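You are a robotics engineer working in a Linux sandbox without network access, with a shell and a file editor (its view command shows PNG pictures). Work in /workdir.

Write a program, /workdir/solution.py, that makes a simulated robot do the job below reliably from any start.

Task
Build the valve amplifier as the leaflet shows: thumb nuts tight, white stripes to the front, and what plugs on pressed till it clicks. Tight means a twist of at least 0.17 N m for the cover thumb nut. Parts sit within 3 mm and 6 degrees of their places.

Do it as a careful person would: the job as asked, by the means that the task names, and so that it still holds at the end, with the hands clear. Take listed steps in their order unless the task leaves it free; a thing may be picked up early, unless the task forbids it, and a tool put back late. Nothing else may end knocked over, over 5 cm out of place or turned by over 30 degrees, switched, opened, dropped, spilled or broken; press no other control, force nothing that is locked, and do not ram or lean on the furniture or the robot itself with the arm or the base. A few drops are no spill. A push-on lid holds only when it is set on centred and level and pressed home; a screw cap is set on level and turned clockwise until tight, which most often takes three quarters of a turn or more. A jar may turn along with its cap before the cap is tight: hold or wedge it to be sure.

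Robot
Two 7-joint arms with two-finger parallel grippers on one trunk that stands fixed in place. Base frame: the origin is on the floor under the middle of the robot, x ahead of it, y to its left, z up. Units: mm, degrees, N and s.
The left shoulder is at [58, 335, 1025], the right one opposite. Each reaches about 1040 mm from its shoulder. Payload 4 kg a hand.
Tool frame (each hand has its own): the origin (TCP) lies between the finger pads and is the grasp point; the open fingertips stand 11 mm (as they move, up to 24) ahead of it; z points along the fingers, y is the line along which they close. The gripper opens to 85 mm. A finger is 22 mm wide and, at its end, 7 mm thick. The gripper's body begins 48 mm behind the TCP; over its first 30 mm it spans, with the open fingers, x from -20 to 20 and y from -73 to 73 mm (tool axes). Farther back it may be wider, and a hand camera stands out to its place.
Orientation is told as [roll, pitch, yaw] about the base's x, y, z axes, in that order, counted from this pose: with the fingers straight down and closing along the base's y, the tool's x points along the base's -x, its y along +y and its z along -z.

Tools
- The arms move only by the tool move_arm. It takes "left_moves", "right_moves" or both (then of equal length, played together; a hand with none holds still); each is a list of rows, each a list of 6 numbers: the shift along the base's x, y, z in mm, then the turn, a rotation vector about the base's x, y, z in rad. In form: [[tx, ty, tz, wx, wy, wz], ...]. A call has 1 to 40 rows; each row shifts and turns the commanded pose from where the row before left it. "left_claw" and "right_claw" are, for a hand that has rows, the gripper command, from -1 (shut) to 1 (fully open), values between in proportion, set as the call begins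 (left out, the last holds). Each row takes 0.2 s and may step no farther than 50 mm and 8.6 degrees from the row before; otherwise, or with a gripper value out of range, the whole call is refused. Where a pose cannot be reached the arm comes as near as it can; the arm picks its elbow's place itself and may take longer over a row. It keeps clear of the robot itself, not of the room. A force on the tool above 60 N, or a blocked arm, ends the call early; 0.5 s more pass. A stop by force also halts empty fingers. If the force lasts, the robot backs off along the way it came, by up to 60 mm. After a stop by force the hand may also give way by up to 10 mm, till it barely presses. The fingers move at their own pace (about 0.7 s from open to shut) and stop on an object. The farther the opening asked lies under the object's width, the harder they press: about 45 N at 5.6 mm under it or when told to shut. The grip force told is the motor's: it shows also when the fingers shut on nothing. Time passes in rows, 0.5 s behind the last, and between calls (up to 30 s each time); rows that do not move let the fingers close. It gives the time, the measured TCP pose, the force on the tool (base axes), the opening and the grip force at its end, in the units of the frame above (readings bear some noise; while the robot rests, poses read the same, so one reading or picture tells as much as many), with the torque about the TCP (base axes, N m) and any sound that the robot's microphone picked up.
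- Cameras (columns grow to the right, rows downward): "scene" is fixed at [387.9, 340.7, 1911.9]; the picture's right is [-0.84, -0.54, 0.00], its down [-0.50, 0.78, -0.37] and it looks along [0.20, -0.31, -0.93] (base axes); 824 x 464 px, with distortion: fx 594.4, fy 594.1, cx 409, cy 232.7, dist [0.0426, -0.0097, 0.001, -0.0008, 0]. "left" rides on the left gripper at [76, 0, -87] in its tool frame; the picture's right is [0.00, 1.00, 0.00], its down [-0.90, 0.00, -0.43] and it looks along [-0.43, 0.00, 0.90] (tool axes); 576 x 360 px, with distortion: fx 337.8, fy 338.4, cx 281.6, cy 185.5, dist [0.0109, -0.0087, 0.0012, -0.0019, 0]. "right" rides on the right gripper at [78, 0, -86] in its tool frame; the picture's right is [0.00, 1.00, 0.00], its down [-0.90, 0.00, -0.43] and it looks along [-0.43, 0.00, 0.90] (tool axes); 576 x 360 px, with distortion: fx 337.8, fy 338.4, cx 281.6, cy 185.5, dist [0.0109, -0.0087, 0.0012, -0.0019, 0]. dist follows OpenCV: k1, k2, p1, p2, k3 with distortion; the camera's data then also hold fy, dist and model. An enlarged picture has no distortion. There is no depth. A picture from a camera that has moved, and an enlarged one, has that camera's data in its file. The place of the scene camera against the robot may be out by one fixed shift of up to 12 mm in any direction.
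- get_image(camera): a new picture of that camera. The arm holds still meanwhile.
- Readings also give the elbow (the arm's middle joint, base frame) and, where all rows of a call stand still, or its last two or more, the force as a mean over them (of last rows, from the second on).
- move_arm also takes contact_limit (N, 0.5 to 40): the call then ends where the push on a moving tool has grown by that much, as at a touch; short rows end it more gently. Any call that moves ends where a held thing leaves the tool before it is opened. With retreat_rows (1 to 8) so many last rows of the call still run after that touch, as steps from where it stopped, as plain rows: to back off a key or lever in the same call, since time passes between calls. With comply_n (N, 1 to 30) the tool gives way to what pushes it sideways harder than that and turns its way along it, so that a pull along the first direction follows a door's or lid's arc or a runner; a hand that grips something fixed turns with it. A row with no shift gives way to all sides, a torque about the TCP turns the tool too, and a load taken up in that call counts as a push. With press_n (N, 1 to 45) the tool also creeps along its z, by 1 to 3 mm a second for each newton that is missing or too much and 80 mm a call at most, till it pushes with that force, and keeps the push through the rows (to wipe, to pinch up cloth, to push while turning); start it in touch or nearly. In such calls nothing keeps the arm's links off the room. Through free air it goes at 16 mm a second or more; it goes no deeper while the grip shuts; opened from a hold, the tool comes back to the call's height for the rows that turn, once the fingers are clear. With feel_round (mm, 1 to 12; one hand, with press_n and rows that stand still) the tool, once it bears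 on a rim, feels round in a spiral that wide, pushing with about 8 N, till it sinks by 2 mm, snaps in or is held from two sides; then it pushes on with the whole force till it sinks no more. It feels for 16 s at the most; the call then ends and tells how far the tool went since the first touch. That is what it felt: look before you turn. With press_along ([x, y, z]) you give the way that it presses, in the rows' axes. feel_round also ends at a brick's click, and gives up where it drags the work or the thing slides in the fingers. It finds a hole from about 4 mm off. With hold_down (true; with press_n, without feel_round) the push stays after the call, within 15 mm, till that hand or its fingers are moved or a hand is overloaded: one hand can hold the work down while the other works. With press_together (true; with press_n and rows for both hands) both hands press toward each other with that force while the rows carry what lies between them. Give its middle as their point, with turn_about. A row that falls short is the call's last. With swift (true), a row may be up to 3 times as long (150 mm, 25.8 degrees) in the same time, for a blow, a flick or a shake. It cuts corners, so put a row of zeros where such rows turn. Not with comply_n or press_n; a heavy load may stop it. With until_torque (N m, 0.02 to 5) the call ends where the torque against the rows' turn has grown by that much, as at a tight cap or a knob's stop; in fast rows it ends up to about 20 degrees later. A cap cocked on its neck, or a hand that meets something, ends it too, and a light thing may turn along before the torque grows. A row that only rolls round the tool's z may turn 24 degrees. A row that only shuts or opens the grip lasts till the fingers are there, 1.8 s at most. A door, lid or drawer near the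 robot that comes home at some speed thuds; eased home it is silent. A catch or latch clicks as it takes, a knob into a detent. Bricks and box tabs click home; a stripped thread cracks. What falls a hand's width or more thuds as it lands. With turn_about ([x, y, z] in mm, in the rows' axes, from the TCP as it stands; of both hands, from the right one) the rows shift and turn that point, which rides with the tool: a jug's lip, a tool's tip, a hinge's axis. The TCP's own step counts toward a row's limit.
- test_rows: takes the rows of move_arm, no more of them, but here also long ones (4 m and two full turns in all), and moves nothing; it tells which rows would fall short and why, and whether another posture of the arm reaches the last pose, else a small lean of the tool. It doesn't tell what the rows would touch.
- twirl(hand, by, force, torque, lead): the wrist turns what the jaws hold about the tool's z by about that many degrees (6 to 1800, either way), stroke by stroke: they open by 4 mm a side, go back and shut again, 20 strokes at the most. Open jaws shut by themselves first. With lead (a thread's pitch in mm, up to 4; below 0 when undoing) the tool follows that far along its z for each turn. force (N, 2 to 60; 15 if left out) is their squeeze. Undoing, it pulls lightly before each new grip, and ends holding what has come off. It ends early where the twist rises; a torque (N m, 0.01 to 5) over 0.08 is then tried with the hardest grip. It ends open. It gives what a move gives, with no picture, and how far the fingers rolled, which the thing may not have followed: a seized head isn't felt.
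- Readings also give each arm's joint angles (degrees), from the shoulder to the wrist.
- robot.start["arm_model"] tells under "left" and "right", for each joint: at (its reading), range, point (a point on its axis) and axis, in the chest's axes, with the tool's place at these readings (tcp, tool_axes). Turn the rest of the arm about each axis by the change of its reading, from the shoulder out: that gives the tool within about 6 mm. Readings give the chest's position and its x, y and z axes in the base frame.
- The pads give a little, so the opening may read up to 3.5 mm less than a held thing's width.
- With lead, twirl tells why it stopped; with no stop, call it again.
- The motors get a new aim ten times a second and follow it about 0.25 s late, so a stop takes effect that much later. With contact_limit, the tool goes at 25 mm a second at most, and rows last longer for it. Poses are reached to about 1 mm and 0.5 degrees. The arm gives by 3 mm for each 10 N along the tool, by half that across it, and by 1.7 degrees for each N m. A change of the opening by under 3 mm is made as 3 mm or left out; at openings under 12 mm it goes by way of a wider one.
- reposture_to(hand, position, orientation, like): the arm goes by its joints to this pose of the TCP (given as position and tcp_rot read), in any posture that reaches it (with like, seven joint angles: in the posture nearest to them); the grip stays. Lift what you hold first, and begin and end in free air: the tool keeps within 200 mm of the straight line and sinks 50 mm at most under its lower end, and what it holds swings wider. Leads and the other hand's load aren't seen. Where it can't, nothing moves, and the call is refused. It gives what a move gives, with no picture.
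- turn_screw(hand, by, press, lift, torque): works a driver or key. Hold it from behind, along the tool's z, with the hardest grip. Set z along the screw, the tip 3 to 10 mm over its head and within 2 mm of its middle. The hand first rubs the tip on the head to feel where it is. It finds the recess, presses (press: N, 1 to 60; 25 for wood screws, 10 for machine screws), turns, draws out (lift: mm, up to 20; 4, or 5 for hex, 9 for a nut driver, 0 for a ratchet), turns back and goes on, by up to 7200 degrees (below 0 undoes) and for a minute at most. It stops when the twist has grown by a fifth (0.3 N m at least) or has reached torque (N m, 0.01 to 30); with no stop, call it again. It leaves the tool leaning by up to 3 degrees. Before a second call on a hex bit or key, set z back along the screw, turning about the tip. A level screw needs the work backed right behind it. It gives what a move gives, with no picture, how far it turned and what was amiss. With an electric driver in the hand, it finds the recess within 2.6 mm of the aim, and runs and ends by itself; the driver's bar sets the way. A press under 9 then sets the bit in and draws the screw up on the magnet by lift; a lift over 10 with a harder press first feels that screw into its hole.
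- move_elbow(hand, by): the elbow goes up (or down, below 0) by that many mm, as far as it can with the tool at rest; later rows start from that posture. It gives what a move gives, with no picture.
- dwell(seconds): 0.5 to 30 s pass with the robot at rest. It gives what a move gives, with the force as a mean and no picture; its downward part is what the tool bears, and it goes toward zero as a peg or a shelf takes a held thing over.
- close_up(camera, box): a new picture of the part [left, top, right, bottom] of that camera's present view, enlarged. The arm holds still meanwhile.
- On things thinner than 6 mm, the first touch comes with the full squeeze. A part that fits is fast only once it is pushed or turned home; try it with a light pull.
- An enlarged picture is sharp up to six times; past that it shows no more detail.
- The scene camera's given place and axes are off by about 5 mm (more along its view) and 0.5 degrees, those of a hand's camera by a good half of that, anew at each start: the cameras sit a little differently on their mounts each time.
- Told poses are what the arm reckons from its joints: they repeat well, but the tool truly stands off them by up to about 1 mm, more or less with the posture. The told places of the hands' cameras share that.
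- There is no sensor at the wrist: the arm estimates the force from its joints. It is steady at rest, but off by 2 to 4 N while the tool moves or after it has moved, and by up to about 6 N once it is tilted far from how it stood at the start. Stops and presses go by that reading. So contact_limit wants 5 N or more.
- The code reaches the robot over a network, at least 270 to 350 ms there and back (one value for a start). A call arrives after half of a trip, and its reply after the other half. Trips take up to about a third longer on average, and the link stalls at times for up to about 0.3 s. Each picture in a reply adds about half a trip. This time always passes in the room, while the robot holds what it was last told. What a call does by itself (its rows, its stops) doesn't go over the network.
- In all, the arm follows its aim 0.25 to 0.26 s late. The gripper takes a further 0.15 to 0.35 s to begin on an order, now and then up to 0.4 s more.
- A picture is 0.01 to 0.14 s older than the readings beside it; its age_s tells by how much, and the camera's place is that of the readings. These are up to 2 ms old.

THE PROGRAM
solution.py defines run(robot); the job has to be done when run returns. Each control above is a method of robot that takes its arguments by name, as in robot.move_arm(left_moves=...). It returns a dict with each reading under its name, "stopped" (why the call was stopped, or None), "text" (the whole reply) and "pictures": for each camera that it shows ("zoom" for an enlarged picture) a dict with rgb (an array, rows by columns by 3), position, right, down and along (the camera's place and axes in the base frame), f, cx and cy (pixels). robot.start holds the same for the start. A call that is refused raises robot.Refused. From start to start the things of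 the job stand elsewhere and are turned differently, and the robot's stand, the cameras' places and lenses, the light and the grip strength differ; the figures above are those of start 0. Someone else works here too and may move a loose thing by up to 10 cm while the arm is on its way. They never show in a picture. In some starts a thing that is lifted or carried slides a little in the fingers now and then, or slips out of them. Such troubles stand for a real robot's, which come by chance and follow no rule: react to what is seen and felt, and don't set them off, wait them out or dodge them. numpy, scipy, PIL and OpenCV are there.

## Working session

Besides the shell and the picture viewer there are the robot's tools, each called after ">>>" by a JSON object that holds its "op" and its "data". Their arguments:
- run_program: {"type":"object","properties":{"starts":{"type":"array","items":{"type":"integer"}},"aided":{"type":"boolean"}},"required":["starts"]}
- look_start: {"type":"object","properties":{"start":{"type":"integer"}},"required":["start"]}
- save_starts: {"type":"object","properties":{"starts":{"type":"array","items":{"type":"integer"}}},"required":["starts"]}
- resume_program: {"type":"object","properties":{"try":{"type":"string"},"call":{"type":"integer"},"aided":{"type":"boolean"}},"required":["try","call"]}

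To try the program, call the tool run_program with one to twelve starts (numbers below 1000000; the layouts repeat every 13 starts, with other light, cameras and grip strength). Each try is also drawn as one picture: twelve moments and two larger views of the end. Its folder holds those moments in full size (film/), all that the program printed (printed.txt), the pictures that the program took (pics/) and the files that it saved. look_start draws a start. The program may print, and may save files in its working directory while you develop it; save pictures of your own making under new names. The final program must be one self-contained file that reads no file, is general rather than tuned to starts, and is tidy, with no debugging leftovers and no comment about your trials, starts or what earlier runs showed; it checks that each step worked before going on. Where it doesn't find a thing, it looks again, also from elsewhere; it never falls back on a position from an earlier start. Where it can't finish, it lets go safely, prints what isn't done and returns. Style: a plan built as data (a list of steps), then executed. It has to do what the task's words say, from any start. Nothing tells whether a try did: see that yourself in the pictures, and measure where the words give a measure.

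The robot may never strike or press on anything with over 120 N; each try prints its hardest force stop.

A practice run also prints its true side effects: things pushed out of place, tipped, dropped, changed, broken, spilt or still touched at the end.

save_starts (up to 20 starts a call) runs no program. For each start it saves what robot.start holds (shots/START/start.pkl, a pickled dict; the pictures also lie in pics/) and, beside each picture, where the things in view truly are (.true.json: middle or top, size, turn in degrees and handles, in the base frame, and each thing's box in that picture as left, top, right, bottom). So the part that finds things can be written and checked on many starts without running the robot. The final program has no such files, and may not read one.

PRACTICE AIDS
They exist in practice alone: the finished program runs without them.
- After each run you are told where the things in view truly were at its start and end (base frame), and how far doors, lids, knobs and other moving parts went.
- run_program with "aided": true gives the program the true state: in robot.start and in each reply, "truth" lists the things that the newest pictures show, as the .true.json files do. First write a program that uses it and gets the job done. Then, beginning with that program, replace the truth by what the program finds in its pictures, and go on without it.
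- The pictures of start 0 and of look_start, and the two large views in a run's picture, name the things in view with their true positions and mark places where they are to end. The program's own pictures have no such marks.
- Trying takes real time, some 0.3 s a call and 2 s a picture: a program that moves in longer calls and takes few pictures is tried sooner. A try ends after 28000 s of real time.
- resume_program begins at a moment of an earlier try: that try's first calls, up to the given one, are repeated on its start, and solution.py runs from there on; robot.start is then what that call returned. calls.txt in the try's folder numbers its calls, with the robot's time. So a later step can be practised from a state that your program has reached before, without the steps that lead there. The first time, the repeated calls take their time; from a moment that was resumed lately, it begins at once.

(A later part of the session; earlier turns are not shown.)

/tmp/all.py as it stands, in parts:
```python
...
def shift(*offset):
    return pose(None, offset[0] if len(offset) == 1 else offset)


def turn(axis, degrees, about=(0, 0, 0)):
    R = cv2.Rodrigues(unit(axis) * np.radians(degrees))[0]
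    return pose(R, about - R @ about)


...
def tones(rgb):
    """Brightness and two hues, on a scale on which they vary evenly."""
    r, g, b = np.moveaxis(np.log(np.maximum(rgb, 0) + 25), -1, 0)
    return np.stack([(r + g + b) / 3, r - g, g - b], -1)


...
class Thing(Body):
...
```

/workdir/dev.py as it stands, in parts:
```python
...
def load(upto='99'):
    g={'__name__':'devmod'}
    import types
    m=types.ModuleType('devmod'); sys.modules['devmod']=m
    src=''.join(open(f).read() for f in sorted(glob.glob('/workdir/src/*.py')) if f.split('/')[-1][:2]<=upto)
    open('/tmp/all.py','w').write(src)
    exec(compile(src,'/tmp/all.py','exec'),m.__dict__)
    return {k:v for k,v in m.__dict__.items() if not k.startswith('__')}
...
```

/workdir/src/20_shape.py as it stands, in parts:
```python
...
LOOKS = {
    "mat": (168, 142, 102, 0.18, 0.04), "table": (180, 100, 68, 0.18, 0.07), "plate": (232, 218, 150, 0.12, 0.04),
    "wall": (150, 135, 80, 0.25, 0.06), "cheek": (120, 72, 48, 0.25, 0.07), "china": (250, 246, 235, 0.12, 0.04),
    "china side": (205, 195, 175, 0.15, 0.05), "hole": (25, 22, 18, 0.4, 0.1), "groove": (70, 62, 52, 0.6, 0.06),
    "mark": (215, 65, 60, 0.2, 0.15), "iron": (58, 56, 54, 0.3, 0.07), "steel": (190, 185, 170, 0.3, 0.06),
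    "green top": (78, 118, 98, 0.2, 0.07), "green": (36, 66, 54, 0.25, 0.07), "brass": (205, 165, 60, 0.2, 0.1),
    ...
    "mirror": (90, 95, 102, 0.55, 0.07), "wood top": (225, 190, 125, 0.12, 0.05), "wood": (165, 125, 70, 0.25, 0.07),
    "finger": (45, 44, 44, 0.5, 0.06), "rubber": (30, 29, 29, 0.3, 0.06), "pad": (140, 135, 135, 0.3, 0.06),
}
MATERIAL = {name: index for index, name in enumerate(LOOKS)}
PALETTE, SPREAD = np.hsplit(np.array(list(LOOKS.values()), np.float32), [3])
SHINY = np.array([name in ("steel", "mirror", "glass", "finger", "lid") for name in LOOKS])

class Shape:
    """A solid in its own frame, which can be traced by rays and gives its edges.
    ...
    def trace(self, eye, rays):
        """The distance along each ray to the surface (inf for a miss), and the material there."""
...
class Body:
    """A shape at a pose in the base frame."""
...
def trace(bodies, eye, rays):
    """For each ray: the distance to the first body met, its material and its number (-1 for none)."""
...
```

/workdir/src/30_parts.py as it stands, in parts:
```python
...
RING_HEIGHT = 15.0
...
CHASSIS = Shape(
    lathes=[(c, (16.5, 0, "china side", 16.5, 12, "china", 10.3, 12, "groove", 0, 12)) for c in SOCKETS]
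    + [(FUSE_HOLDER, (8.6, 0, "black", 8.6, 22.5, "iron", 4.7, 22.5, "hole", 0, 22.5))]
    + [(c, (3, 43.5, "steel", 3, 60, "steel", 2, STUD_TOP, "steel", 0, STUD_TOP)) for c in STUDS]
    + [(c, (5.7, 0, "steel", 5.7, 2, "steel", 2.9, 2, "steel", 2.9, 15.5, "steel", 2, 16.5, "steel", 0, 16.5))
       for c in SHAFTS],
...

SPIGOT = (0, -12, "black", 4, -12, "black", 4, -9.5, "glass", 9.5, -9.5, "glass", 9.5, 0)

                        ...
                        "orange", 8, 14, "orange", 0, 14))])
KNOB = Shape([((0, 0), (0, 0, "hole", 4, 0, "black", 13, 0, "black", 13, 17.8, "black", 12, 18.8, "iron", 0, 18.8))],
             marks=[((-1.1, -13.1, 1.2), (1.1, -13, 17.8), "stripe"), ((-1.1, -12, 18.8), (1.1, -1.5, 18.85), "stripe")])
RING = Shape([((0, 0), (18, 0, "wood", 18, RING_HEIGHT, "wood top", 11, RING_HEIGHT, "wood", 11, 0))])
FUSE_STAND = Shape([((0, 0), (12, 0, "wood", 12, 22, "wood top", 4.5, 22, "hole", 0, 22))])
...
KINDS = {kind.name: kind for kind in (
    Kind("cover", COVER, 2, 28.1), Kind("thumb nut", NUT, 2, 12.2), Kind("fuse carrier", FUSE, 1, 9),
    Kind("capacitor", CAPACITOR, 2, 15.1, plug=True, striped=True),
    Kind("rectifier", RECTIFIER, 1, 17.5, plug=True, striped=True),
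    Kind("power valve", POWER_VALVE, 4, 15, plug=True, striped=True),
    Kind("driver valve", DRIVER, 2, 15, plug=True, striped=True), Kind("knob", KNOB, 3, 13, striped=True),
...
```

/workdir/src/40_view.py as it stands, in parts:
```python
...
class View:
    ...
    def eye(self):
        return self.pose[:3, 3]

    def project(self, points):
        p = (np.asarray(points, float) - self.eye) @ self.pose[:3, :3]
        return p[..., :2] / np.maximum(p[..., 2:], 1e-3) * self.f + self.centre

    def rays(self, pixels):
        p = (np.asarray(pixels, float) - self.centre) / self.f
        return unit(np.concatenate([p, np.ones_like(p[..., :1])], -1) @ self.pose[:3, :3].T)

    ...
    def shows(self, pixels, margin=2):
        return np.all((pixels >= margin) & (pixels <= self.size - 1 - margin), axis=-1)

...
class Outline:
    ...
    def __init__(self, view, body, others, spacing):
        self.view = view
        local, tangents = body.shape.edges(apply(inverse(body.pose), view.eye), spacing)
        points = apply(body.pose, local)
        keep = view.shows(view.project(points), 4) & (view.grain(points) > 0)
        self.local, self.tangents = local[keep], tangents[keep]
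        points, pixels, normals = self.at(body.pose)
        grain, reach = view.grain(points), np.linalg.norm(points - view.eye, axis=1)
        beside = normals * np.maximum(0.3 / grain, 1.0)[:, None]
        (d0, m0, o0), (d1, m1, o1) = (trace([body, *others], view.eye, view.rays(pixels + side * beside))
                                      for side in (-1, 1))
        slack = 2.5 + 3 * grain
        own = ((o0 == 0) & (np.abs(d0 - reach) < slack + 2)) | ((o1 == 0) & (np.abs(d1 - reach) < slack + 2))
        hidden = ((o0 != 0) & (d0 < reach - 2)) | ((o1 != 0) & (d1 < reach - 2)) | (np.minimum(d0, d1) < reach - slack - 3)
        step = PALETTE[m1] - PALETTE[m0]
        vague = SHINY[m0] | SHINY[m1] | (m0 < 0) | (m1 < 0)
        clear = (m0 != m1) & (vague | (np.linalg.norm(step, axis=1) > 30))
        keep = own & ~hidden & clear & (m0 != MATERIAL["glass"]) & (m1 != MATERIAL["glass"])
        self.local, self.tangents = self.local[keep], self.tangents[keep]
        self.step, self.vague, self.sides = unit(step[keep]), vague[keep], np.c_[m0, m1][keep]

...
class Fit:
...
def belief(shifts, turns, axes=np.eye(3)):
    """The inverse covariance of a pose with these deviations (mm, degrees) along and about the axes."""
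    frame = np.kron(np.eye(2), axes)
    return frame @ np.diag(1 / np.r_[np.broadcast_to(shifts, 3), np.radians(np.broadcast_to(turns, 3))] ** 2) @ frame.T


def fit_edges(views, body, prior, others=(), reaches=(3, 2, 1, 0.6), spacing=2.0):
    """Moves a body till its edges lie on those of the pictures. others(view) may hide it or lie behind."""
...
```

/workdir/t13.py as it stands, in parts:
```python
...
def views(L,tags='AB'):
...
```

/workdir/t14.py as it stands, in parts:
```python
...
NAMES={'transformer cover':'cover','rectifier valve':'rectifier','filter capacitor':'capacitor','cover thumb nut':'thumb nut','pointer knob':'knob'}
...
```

View /workdir/view/a.png

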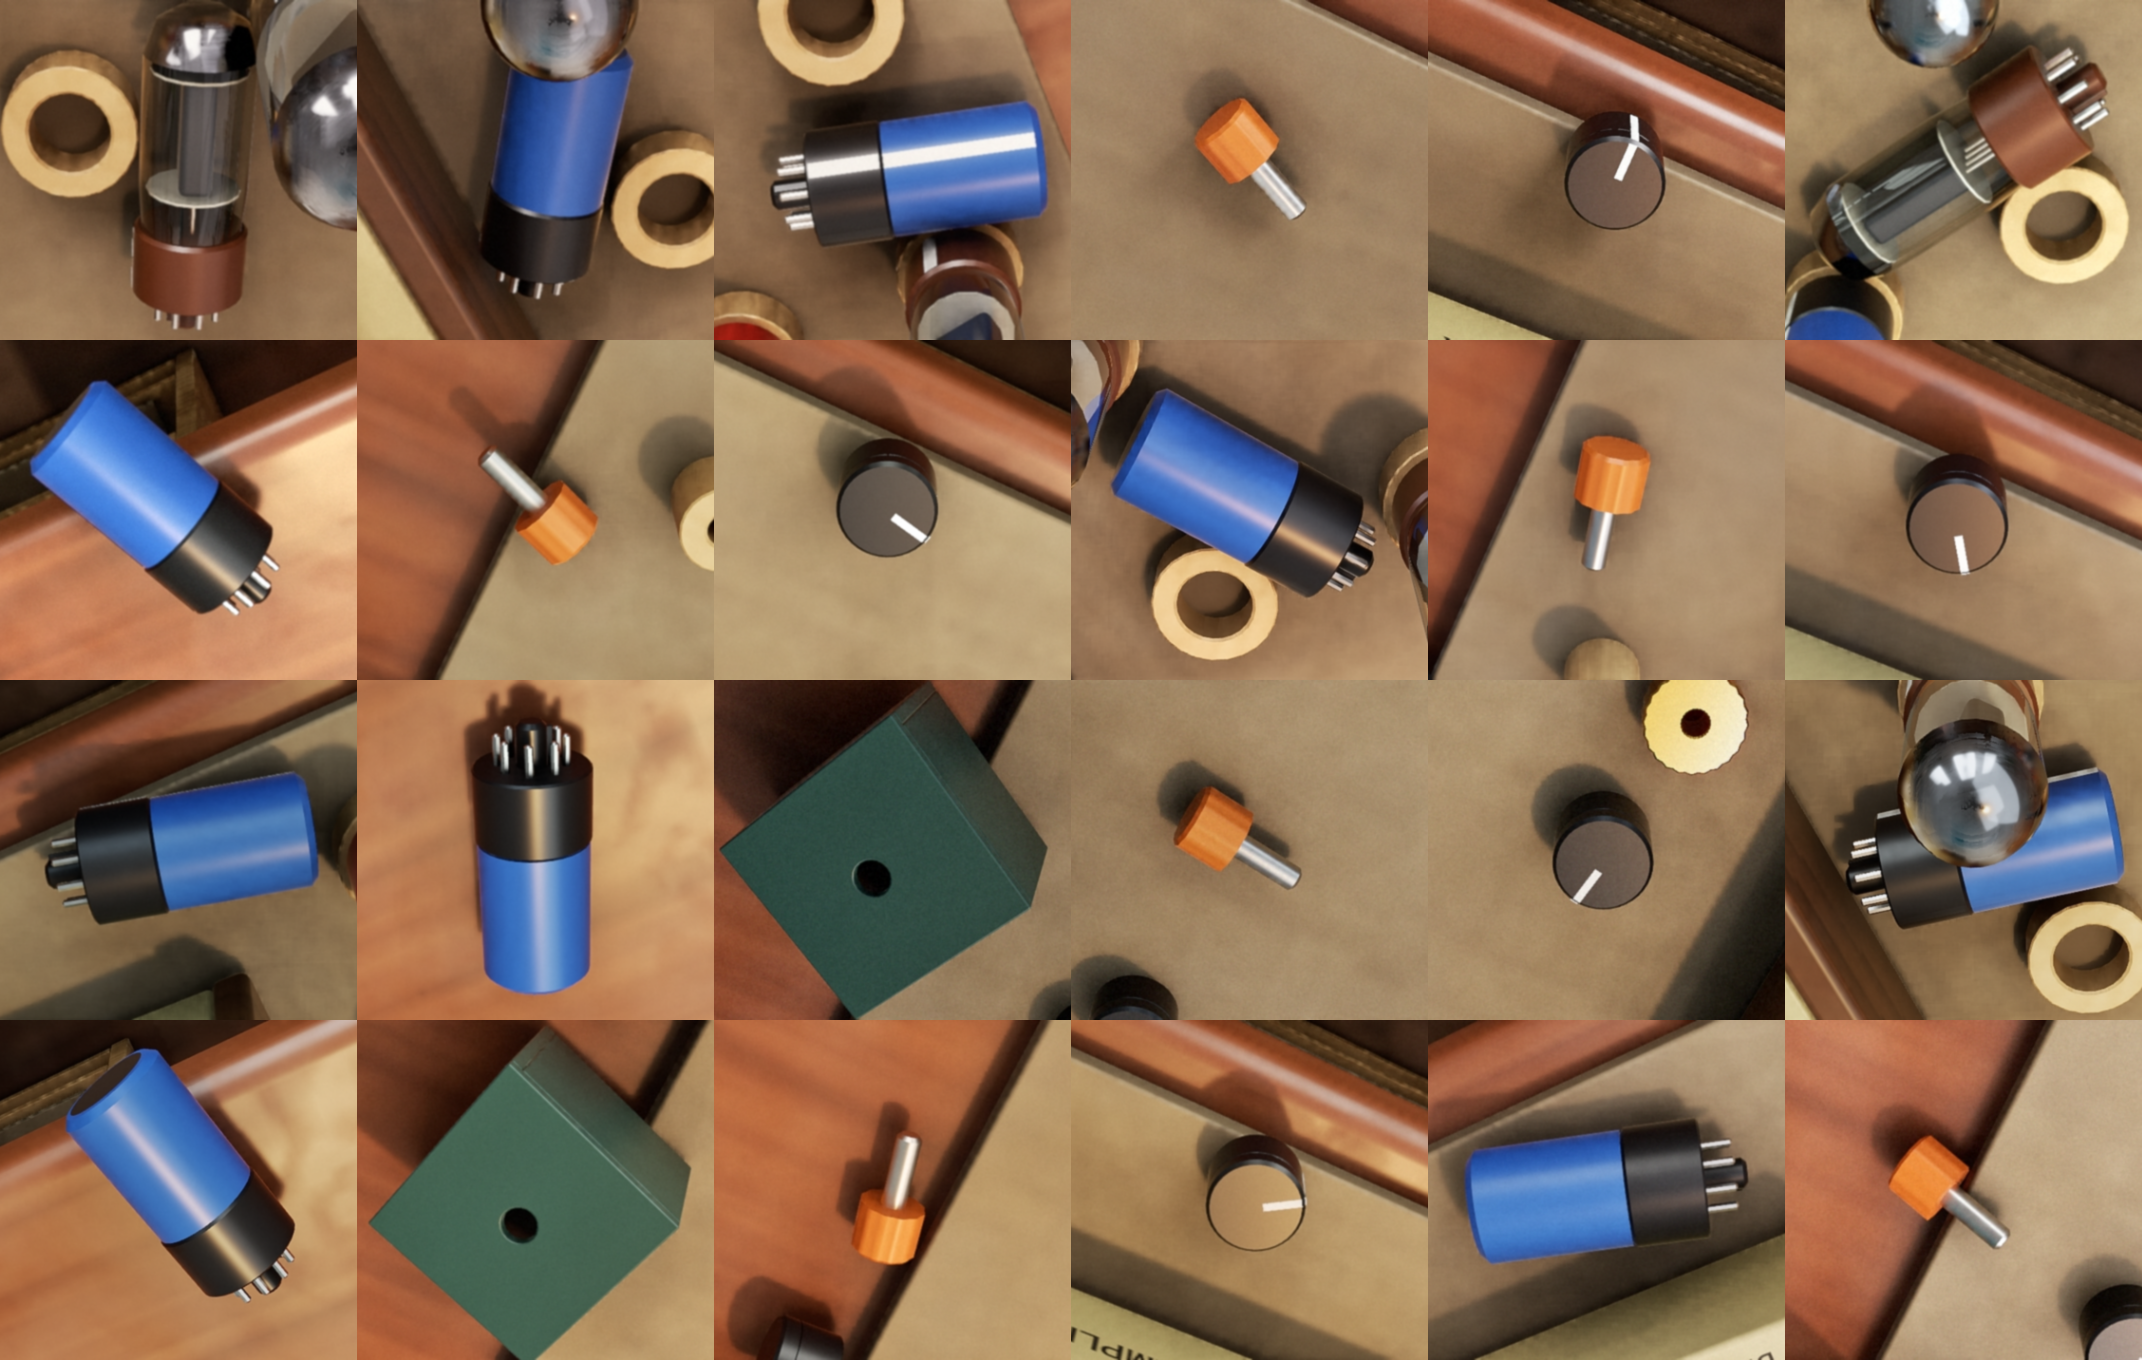

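```bash
cd /workdir; python3 - <<'E'
s=open('src/30_parts.py').read()
s=s.replace('''"black", 12, 18.8, "iron", 0, 18.8''','''"black", 12, 18.8, "gloss", 0, 18.8''')
s=s.replace('''"black", 4, -9.5, "glass", 9.5, -9.5, "glass", 9.5, 0)''','''"black", 4, -9.5, "pins", 9.5, -9.5, "pins", 9.5, 0)''')
s=s.replace('''(18, 0, "wood", 18, RING_HEIGHT, "wood top", 11, RING_HEIGHT, "wood", 11, 0)''','''(18, 0, "wood", 18, RING_HEIGHT, "wood top", 11, RING_HEIGHT, "bore", 11, 0, "bore", 0, 0)''')
s=s.replace('''"black", 4, -9.5, "pins"''','''"black", 4, -9.5, "pins"''')
open('src/30_parts.py','w').write(s)
s=open('src/20_shape.py').read()
s=s.replace('''    "finger": (45,''','''    "gloss": (58, 56, 54, 0.3, 0.07), "pins": (90, 80, 65, 0.45, 0.1), "bore": (90, 70, 45, 0.3, 0.07),
    "finger": (45,''').replace('''("steel", "mirror", "glass", "finger", "lid")''','''("steel", "mirror", "glass", "finger", "lid", "gloss", "pins")''')
open('src/20_shape.py','w').write(s)
s=open('src/40_view.py').read()
s=s.replace('''(m0 != MATERIAL["glass"]) & (m1 != MATERIAL["glass"])''','''~np.isin(np.c_[m0, m1], [MATERIAL["glass"], MATERIAL["pins"]]).any(1)''')
open('src/40_view.py','w').write(s)
E
cat > t16.py <<'E'
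from t14 import *
S={k:[] for k in LOOKS}; names=list(LOOKS)
for L in range(13):
    V,tr=views(L); F=pickle.load(open(f'data/found{L}.pkl','rb')); ch=Body(CHASSIS,F[-1][1]); B=[]
    dy={0:-50,3:50,8:50,12:50}.get(L,0)
    mat=Body(Shape(boxes=[((533,-416+dy,750),(867,377+dy,761),'mat','mat')]),np.eye(4)); tab=Body(Shape(boxes=[((535,-560,740),(720,620,750),'table','table')]),np.eye(4))
    for t in tr:
        n=NAMES.get(t['name'],t['name'])
        if n not in KINDS: continue
        k=KINDS[n]
        if t['tilt']<3:
            B.append(Thing(k.shape,shift(*t['centre'][:2],776 if k.plug else t['foot_top_z'][0])@turn(Z,t['yaw']),k))
            if k.plug: B.append(Thing(RING,shift(*t['centre'][:2],761),KINDS['ring']))
        else:
            c=[Thing(k.shape,T,k) for m,T in F if m==n]; c=[x for x in c if np.linalg.norm(x.middle-t['centre'])<15]
            B+=c[:1]
    for m,T in F:
        if m in('knob','fuse stand') or m=='ring' and any(np.hypot(T[0,3]-x,T[1,3]-y-dy)<5 for x in (575,735) for y in (195,265,335)):
            x=Thing(KINDS[m].shape,T,KINDS[m])
            if not any(b.shape is x.shape and np.linalg.norm(b.middle-x.middle)<12 for b in B): B.append(x)
    for v in V:
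        rgb=v.rgb[::2,::2]; rays=v.rays(2*np.moveaxis(np.indices(rgb.shape[:2])[::-1],0,-1)).reshape(-1,3)
        BB=[]
        for b in [ch]+B:
            if b.shape is not RING or 1:
                f=fit_edges([v],b,belief((2,2,.01),.01),lambda v:[x for x in [ch,mat,tab]+B if x is not b],reaches=(3,1.5),spacing=4 if b is not ch else 8) if v.shows(v.project(b.middle),-100) else Fit(b.pose)
                BB.append(Body(b.shape,f.pose))
        d,m,o=trace(BB+[mat,tab,v.hand],v.eye,rays); m=m.reshape(rgb.shape[:2])
        rgb=rgb*PALETTE[0]/np.median(rgb[m==0],0)
        for i,n in enumerate(names):
            k=ndimage.binary_erosion(m==i) if (m==i).sum()>400 and n not in('wood','pins','brass side','steel') else m==i
            if k.any(): S[n].append(rgb[k][::max(1,k.sum()//600)])
pickle.dump(S,open('data/colours.pkl','wb'))
for n in names:
    if S[n]:
        a=np.vstack(S[n]); t=tones(a); q=np.percentile(t,[16,50,84],axis=0); med=q[1]
        l,x,y=med; g=l-(x-y)/3; c=np.exp([g+x,g,g-y])-25
        print(f"{n:12s} {len(a):6d}",c.round().astype(int),(q[2]-q[0])/2,'skew',(q[2]+q[0])/2-med,'corr',np.corrcoef(t.T)[[0,0,1],[1,2,2]])
E
time python3 t16.py
```

```text
mat           63600 [168 143 103] [0.14 0.02 0.02] skew [-0.05  0.   -0.  ] corr [-0.4   0.04  0.61]
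table         40672 [171 101  67] [0.18 0.09 0.05] skew [-0.01 -0.02 -0.01] corr [-0.59 -0.32  0.78]
plate         65896 [216 203 150] [0.1  0.03 0.06] skew [-0.02 -0.    0.  ] corr [-0.69 -0.49  0.39]
wall          27552 [164 155 103] [0.23 0.04 0.05] skew [0.01 0.   0.  ] corr [-0.71 -0.48  0.76]
cheek         87816 [117  81  54] [0.26 0.04 0.05] skew [-0.06 -0.    0.  ] corr [-0.15 -0.53  0.55]
china         37439 [240 242 230] [0.09 0.03 0.03] skew [ 0.   -0.01 -0.01] corr [-0.63 -0.42  0.56]
china side    21012 [185 178 151] [0.18 0.04 0.08] skew [-0.03  0.    0.02] corr [-0.83 -0.73  0.87]
hole           3479 [30 28 22] [0.66 0.23 0.26] skew [ 0.06 -0.03  0.17] corr [0.12 0.46 0.61]
groove        35687 [141 138 127] [0.48 0.04 0.04] skew [-0.1  0.   0. ] corr [-0.73 -0.61  0.78]
mark           1231 [205 157 146] [0.17 0.11 0.03] skew [0.01 0.01 0.  ] corr [-0.93 -0.45  0.37]
iron          65525 [78 69 58] [0.3  0.08 0.15] skew [0.   0.02 0.06] corr [-0.08 -0.24  0.94]
steel         11379 [169 163 145] [0.25 0.05 0.11] skew [ 0.01 -0.    0.03] corr [-0.49 -0.39  0.75]
green top     37015 [ 75 107  91] [0.08 0.06 0.02] skew [-0.01 -0.   -0.  ] corr [ 0.61 -0.03  0.47]
green         27675 [46 64 51] [0.23 0.12 0.04] skew [-0.02  0.04  0.  ] corr [0.13 0.11 0.78]
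brass         11083 [174 139  58] [0.17 0.04 0.07] skew [-0.03 -0.   -0.02] corr [-0.62 -0.03  0.4 ]
brass side     2384 [96 65 23] [0.27 0.08 0.15] skew [ 0.1  -0.01 -0.  ] corr [-0.88 -0.55  0.68]
orange         2341 [214 133  63] [0.2  0.1  0.11] skew [-0.04  0.01 -0.01] corr [-0.81 -0.24  0.57]
black         26388 [47 39 31] [0.41 0.08 0.13] skew [ 0.05 -0.01  0.01] corr [-0.35 -0.13  0.69]
stripe         4647 [167 164 155] [0.48 0.07 0.06] skew [-0.23  0.02 -0.  ] corr [-0.36 -0.06  0.56]
blue          22568 [ 76 114 177] [0.28 0.17 0.15] skew [-0.05  0.05  0.01] corr [0.14 0.47 0.81]
lid            6803 [223 226 218] [0.13 0.04 0.05] skew [-0.   -0.01 -0.01] corr [-0.51 -0.1   0.76]
red            5923 [146  50  32] [0.31 0.25 0.11] skew [-0.01 -0.05 -0.02] corr [-0.68 -0.14 -0.06]
brown         12156 [80 48 27] [0.37 0.1  0.1 ] skew [ 0.02 -0.02 -0.03] corr [-0.72 -0.28  0.6 ]
glass         28915 [100  86  69] [0.43 0.15 0.08] skew [-0.11  0.06  0.01] corr [-0.34 -0.06  0.4 ]
mirror        51835 [107 108 106] [0.53 0.07 0.05] skew [-0.02  0.03  0.02] corr [-0.57 -0.37  0.79]
wood top      12039 [157 124  82] [0.33 0.07 0.06] skew [-0.05  0.01  0.  ] corr [-0.61 -0.13  0.39]
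wood          22921 [121  92  56] [0.32 0.06 0.06] skew [-0.01  0.01 -0.  ] corr [-0.51 -0.09  0.69]
gloss         14724 [50 46 43] [0.2  0.05 0.05] skew [0.05 0.01 0.02] corr [0.05 0.31 0.8 ]
pins           2712 [86 79 69] [0.52 0.08 0.08] skew [-0.08  0.01  0.02] corr [-0.18 -0.05  0.75]
bore            493 [95 70 37] [0.4  0.07 0.06] skew [ 0.09 -0.01  0.  ] corr [-0.89 -0.48  0.7 ]
finger        60710 [121 113 102] [0.51 0.07 0.07] skew [-0.16  0.    0.  ] corr [-0.19 -0.03  0.83]
real	0m56.017s
user	0m51.592s
sys	0m4.506s
```

```bash
cd /workdir && ls -la . src && wc -l src/* && cat build.sh && cat src/10_geom.py src/20_shape.py
```

```text
.:
total 216
drwxr-xr-x 10 agent agent  4096 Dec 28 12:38 .
drwxr-xr-x 22 root  root   4096 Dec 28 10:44 ..
drwxr-xr-x  2 agent agent  4096 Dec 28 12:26 __pycache__
-rw-r--r--  1 agent agent  2346 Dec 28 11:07 ba.py
-rwxr-xr-x  1 agent agent   190 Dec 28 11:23 build.sh
-rw-r--r--  1 agent agent  1208 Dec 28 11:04 cview.py
drwxr-xr-x  2 agent agent  4096 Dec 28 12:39 data
-rw-r--r--  1 agent agent  1870 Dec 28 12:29 dev.py
-rw-r--r--  1 agent agent  2533 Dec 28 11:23 e1.py
-rw-r--r--  1 agent agent  1793 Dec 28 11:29 e2.py
-rw-r--r--  1 agent agent  2800 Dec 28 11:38 e3.py
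-rw-r--r--  1 agent agent  5186 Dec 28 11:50 e4.py
-rw-r--r--  1 agent agent   848 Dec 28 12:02 e5.py
-rw-r--r--  1 agent agent  2222 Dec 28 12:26 e6.py
-rw-r--r--  1 agent agent  1336 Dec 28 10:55 gview.py
-rw-r--r--  1 agent agent  2229 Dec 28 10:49 lib0.py
-rw-r--r--  1 agent agent   592 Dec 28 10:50 mont.py
drwxr-xr-x  2 agent agent  4096 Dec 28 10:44 pics
drwxr-xr-x 31 agent agent  4096 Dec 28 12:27 runs
drwxr-xr-x 15 agent agent  4096 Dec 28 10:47 shots
-rw-r--r--  1 agent agent 46360 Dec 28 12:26 solution.py
drwxr-xr-x  2 agent agent  4096 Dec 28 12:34 src
drwxr-xr-x  3 agent agent  4096 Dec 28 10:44 start0
-rw-r--r--  1 agent agent  1983 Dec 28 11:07 t1.py
-rw-r--r--  1 agent agent  1133 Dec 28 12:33 t10.py
-rw-r--r--  1 agent agent  1382 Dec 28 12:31 t11.py
-rw-r--r--  1 agent agent   376 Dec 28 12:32 t12.py
-rw-r--r--  1 agent agent  1432 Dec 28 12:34 t13.py
-rw-r--r--  1 agent agent  1762 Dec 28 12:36 t14.py
-rw-r--r--  1 agent agent   199 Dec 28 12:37 t15.py
-rw-r--r--  1 agent agent  2367 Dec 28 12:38 t16.py
-rw-r--r--  1 agent agent  3344 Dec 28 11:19 t2.py
-rw-r--r--  1 agent agent  1310 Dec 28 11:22 t3.py
-rw-r--r--  1 agent agent  1173 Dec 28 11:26 t4.py
-rw-r--r--  1 agent agent   338 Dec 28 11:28 t5.py
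-rw-r--r--  1 agent agent  1387 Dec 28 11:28 t6.py
-rw-r--r--  1 agent agent   675 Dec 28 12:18 t7.py
-rw-r--r--  1 agent agent   922 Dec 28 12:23 t8.py
-rw-r--r--  1 agent agent   814 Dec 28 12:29 t9.py
drwxr-xr-x  2 agent agent  4096 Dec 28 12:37 view
-rw-r--r--  1 agent agent  2943 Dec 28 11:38 xlib.py

src:
total 76
drwxr-xr-x  2 agent agent  4096 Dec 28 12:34 .
drwxr-xr-x 10 agent agent  4096 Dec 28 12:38 ..
-rw-r--r--  1 agent agent  2020 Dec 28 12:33 10_geom.py
-rw-r--r--  1 agent agent 11514 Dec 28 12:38 20_shape.py
-rw-r--r--  1 agent agent  7388 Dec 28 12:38 30_parts.py
-rw-r--r--  1 agent agent  9689 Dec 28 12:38 40_view.py
-rw-r--r--  1 agent agent  5453 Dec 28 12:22 50_arm.py
-rw-r--r--  1 agent agent  2953 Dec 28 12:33 52_room.py
-rw-r--r--  1 agent agent 11166 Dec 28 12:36 53_find.py
-rw-r--r--  1 agent agent  6194 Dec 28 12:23 55_hand.py
   81 src/10_geom.py
  202 src/20_shape.py
  130 src/30_parts.py
  179 src/40_view.py
  104 src/50_arm.py
   70 src/52_room.py
  219 src/53_find.py
  136 src/55_hand.py
 1121 total
#!/bin/bash
# build.sh [extra file]: concatenates src (and an experiment) into solution.py
cd /workdir; cat src/*.py $@ > solution.py; python3 -m py_compile solution.py && wc -l solution.py
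import functools
import itertools
from dataclasses import dataclass, field

import cv2
import numpy as np
from scipy import ndimage
from scipy.spatial.transform import Rotation

# ---------------------------------------------------------------------------
# Poses: 4 x 4 matrices, in mm and degrees
# ---------------------------------------------------------------------------

X, Y, Z = np.eye(3)


def unit(v):
    v = np.asarray(v, float)
    return v / np.maximum(np.linalg.norm(v, axis=-1, keepdims=True), 1e-12)


def pose(rotation=None, position=(0, 0, 0)):
    T = np.eye(4)
    if rotation is not None:
        T[:3, :3] = rotation
    T[:3, 3] = position
    return T


def shift(*offset):
    return pose(None, offset[0] if len(offset) == 1 else offset)


def turn(axis, degrees, about=(0, 0, 0)):
    R = cv2.Rodrigues(unit(axis) * np.radians(degrees))[0]
    return pose(R, about - R @ about)


def twist(step, about):
    """The motion of a shift step[:3] and a rotation vector step[3:] about a point."""
    R = cv2.Rodrigues(np.asarray(step[3:], float))[0]
    return pose(R, about - R @ about + step[:3])


def inverse(T):
    return pose(T[:3, :3].T, -T[:3, :3].T @ T[:3, 3])


def apply(T, points):
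    return np.asarray(points, float) @ T[:3, :3].T + T[:3, 3]


def carried(poses, points):
    """These points of a frame, at each of its poses."""
    poses = np.asarray(poses, np.float32)
    return points.astype(np.float32) @ poses[:, :3, :3].swapaxes(1, 2) + poses[:, None, :3, 3]


def rotvec(R):
    return Rotation.from_matrix(R).as_rotvec()


def angle_between(A, B):
    return np.degrees(np.linalg.norm(rotvec(A[:3, :3] @ B[:3, :3].T)))


def distance(A, B):
    return np.linalg.norm(A[:3, 3] - B[:3, 3])


def wrap(degrees, period=360):
    return (degrees + period / 2) % period - period / 2


def heading(v):
    return np.degrees(np.arctan2(v[1], v[0]))


def lean(T):
    """How far the z axis of a pose is off the upright."""
    return np.degrees(np.arccos(np.clip(T[2, 2], -1, 1)))


# ---------------------------------------------------------------------------
# Shapes: turned profiles, boxes and painted marks
# ---------------------------------------------------------------------------

# Each material's colour in an evenly exposed picture, and how much its brightness and its hue vary.
LOOKS = {
    "mat": (168, 142, 102, 0.18, 0.04), "table": (180, 100, 68, 0.18, 0.07), "plate": (232, 218, 150, 0.12, 0.04),
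    "wall": (150, 135, 80, 0.25, 0.06), "cheek": (120, 72, 48, 0.25, 0.07), "china": (250, 246, 235, 0.12, 0.04),
    "china side": (205, 195, 175, 0.15, 0.05), "hole": (25, 22, 18, 0.4, 0.1), "groove": (70, 62, 52, 0.6, 0.06),
    "mark": (215, 65, 60, 0.2, 0.15), "iron": (58, 56, 54, 0.3, 0.07), "steel": (190, 185, 170, 0.3, 0.06),
    "green top": (78, 118, 98, 0.2, 0.07), "green": (36, 66, 54, 0.25, 0.07), "brass": (205, 165, 60, 0.2, 0.1),
    "brass side": (150, 105, 35, 0.3, 0.12), "orange": (230, 125, 50, 0.2, 0.12), "black": (36, 33, 30, 0.35, 0.07),
    "stripe": (225, 222, 212, 0.2, 0.05), "blue": (35, 70, 170, 0.3, 0.15), "lid": (215, 212, 205, 0.2, 0.06),
    "red": (170, 35, 30, 0.25, 0.15), "brown": (78, 38, 22, 0.25, 0.1), "glass": (90, 80, 65, 0.45, 0.1),
    "mirror": (90, 95, 102, 0.55, 0.07), "wood top": (225, 190, 125, 0.12, 0.05), "wood": (165, 125, 70, 0.25, 0.07),
    "gloss": (58, 56, 54, 0.3, 0.07), "pins": (90, 80, 65, 0.45, 0.1), "bore": (90, 70, 45, 0.3, 0.07),
    "finger": (45, 44, 44, 0.5, 0.06), "rubber": (30, 29, 29, 0.3, 0.06), "pad": (140, 135, 135, 0.3, 0.06),
}
MATERIAL = {name: index for index, name in enumerate(LOOKS)}
PALETTE, SPREAD = np.hsplit(np.array(list(LOOKS.values()), np.float32), [3])
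SHINY = np.array([name in ("steel", "mirror", "glass", "finger", "lid", "gloss", "pins") for name in LOOKS])


class Shape:
    """A solid in its own frame, which can be traced by rays and gives its edges.

    lathes: ((x, y), profile); a profile is r, z, material, r, z, ... and runs upward on the outside.
    boxes: (low corner, high corner, side material, top material).
    marks: thin boxes of paint, as (low corner, high corner, material).
    """

    def __init__(self, lathes=(), boxes=(), marks=()):
        self.lathes, self.boxes, self.marks = list(lathes), list(boxes), list(marks)
        bands = [(*centre, *profile[i:i + 2], *profile[i + 3:i + 5], MATERIAL[profile[i + 2]])
                 for centre, profile in self.lathes for i in range(0, len(profile) - 2, 3)]
        self.bands = np.array(bands, float).reshape(-1, 7)
        blocks = self.boxes + [(low, high, paint, paint) for low, high, paint in self.marks]
        self.blocks = np.array([(*low, *high, MATERIAL[side], MATERIAL[top])
                                for low, high, side, top in blocks], float).reshape(-1, 8)
        x, y, r0, z0, r1, z1, _ = self.bands.T
        r = np.maximum(r0, r1)
        self.low = np.vstack([np.c_[x - r, y - r, np.minimum(z0, z1)], self.blocks[:, :3]]).min(0)
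        self.high = np.vstack([np.c_[x + r, y + r, np.maximum(z0, z1)], self.blocks[:, 3:6]]).max(0)
        self.middle = (self.low + self.high) / 2
        self.radius = np.linalg.norm(self.high - self.low) / 2
        self.drums = self._drums()

    def _drums(self):
        """Upright cylinders (x, y, r, bottom, top) that enclose the turned parts."""
        drums = []
        for x, y, r0, z0, r1, z1, _ in self.bands:
            if z1 > z0:
                r = max(r0, r1)
                if drums and drums[-1][:2] == [x, y] and abs(drums[-1][2] - r) < 1.5 and drums[-1][4] >= z0:
                    drums[-1][2], drums[-1][4] = max(drums[-1][2], r), z1
                else:
                    drums.append([x, y, r, z0, z1])
        return np.array(drums, float).reshape(-1, 5)

    def gap(self, points):
        """The distance from each point to the solid, below zero inside it."""
        p = points[:, None, :]
        x, y, r, bottom, top = self.drums.T
        outside = np.stack([np.hypot(p[..., 0] - x, p[..., 1] - y) - r,
                            np.maximum(bottom - p[..., 2], p[..., 2] - top)], -1)
        boxes = self.blocks[:len(self.boxes)]
        gaps = [np.linalg.norm(np.maximum(d, 0), axis=-1) + np.minimum(d.max(-1), 0)
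                for d in (outside, np.maximum(boxes[:, :3] - p, p - boxes[:, 3:6]))]
        return np.hstack(gaps).min(1)

    @functools.lru_cache(maxsize=None)
    def skin(self, spacing):
        """Points spread over the surface, with their normals, materials and areas."""
        points, normals, materials, areas = [], [], [], []

        def spread(length, least=1):
            count = max(least, int(round(length / spacing)))
            return (np.arange(count) + 0.5) / count

        for x, y, r0, z0, r1, z1, material in self.bands:
            length = np.hypot(r1 - r0, z1 - z0)
            steps = spread(length)
            for ring, s in enumerate(steps):
                r = r0 + s * (r1 - r0)
                a = 2 * np.pi * spread(2 * np.pi * r, 4) + 2.4 * ring
                points.append(np.c_[x + r * np.cos(a), y + r * np.sin(a), z0 + s * (z1 - z0) + 0 * a])
                normals.append(np.c_[(z1 - z0) * np.cos(a), (z1 - z0) * np.sin(a), r0 - r1 + 0 * a] / length)
                materials.append(np.full(len(a), material))
                areas.append(np.full(len(a), 2 * np.pi * r * length / len(a) / len(steps)))
        for block, axis, end in itertools.product(self.blocks[:len(self.boxes)], range(3), (0, 1)):
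            size = block[3:6] - block[:3]
            grid = np.array(list(itertools.product(*(spread(size[k]) if k != axis else [end] for k in range(3)))))
            points.append(block[:3] + size * grid)
            normals.append(np.tile(np.eye(3)[axis] * (2 * end - 1), (len(grid), 1)))
            materials.append(np.full(len(grid), block[7] if (axis, end) == (2, 1) else block[6]))
            areas.append(np.full(len(grid), size.prod() / size[axis] / len(grid)))
        points, normals = np.vstack(points), np.vstack(normals)
        bare = np.ones(len(points), bool) if not (self.boxes and self.lathes) else self.gap(points + normals) > -0.5
        return points[bare], normals[bare], np.concatenate(materials).astype(int)[bare], np.concatenate(areas)[bare]

    @functools.lru_cache(maxsize=None)
    def hull(self, spacing):
        """Points on the surface and along its edges, to test for collisions."""
        points = np.vstack([self.skin(spacing)[0], self.edges(self.middle, spacing)[0]])
        points = points[self.gap(points) > -1]
        return points[np.unique(np.round(points / (0.6 * spacing)), axis=0, return_index=True)[1]]

    def trace(self, eye, rays):
        """The distance along each ray to the surface (inf for a miss), and the material there."""
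        d = np.where(np.abs(rays) < 1e-9, 1e-9, rays)[:, None, :]
        depths, materials = [], []
        with np.errstate(all="ignore"):
            if len(self.bands):
                x, y, r0, z0, r1, z1, material = self.bands.T
                ox, oy, dx, dy, dz = eye[0] - x, eye[1] - y, d[..., 0], d[..., 1], d[..., 2]
                flat = z1 == z0
                slope = (r1 - r0) / np.where(flat, 1, z1 - z0)
                r_eye = r0 + slope * (eye[2] - z0)
                a = dx * dx + dy * dy - (slope * dz) ** 2
                b = ox * dx + oy * dy - r_eye * slope * dz
                root = np.sqrt(b * b - a * (ox * ox + oy * oy - r_eye ** 2))
                t = (-b - np.sign(z1 - z0) * root) / a
                z = eye[2] + t * dz
                on_cone = (z - z0) * (z - z1) <= 0
                t_flat = (z0 - eye[2]) / dz
                r = np.hypot(ox + t_flat * dx, oy + t_flat * dy)
                t = np.where(flat, t_flat, t)
                hit = np.where(flat, (r - r0) * (r - r1) <= 0, on_cone) & (t > 0)
                depths.append(np.where(hit, t, np.inf))
                materials.append(np.broadcast_to(material, t.shape))
            if len(self.blocks):
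                t0, t1 = (self.blocks[:, :3] - eye) / d, (self.blocks[:, 3:6] - eye) / d
                enter = np.minimum(t0, t1)
                t = enter.max(-1)
                depths.append(np.where((t <= np.maximum(t0, t1).min(-1)) & (t > 0), t, np.inf))
                materials.append(np.where(enter[..., 2] == t, self.blocks[:, 7], self.blocks[:, 6]))
        depths, materials = np.hstack(depths), np.hstack(materials)
        first = np.arange(len(rays)), depths.argmin(1)
        return depths[first], materials[first].astype(int)

    def edges(self, eye, spacing):
        """Points on the creases and on the outline as seen from the eye, with their tangents."""
        points, tangents = [], []

        def along(length):
            count = max(1, int(round(length / spacing)))
            return (np.arange(count) + 0.5) / count

        for x, y, r in {(x, y, (r, z)) for x, y, r0, z0, r1, z1, _ in self.bands
                        for r, z in ((r0, z0), (r1, z1)) if r > 0}:
            r, z = r
            a = 2 * np.pi * along(max(2 * np.pi * r, 12 * spacing))
            points.append(np.c_[x + r * np.cos(a), y + r * np.sin(a), z + 0 * a])
            tangents.append(np.c_[-np.sin(a), np.cos(a), 0 * a])
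        for x, y, r0, z0, r1, z1, _ in self.bands:
            if z1 - z0 < 1.5:
                continue
            s = along(np.hypot(r1 - r0, z1 - z0))
            r, z, slope = r0 + s * (r1 - r0), z0 + s * (z1 - z0), (r1 - r0) / (z1 - z0)
            cosine = (r0 + slope * (eye[2] - z0)) / max(np.hypot(eye[0] - x, eye[1] - y), 1e-6)
            if abs(cosine) < 1:
                for a in np.arctan2(eye[1] - y, eye[0] - x) + np.array([-1, 1]) * np.arccos(cosine):
                    points.append(np.c_[x + r * np.cos(a), y + r * np.sin(a), z])
                    tangents.append(np.tile(unit([slope * np.cos(a), slope * np.sin(a), 1]), (len(s), 1)))
        for block in self.blocks:
            low, size = block[:3], block[3:6] - block[:3]
            for axis, corner in itertools.product(range(3), itertools.product((0, 1), repeat=2)):
                across = np.insert(np.array(corner, float), axis, 0)
                if size[axis] > 1 and not np.any((size < 1) & (across == 1)):
                    direction = np.eye(3)[axis]
                    points.append(low + size * (across + np.outer(along(size[axis]), direction)))
                    tangents.append(np.tile(direction, (len(points[-1]), 1)))
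        return np.vstack(points), np.vstack(tangents)


@dataclass(eq=False)
class Body:
    """A shape at a pose in the base frame."""
    shape: Shape
    pose: np.ndarray

    @property
    def middle(self):
        return apply(self.pose, self.shape.middle)

    def gap(self, points):
        return self.shape.gap(apply(inverse(self.pose), points))


def trace(bodies, eye, rays):
    """For each ray: the distance to the first body met, its material and its number (-1 for none)."""
    depth, material, owner = np.full(len(rays), np.inf), np.full(len(rays), -1), np.full(len(rays), -1)
    for number, body in enumerate(bodies):
        to_middle = body.middle - eye
        near = np.flatnonzero(to_middle @ to_middle - (rays @ to_middle) ** 2 < body.shape.radius ** 2)
        if len(near):
            t, m = body.shape.trace(apply(inverse(body.pose), eye), rays[near] @ body.pose[:3, :3])
            closer = t < depth[near]
            depth[near[closer]], material[near[closer]], owner[near[closer]] = t[closer], m[closer], number
    return depth, material, owner
```

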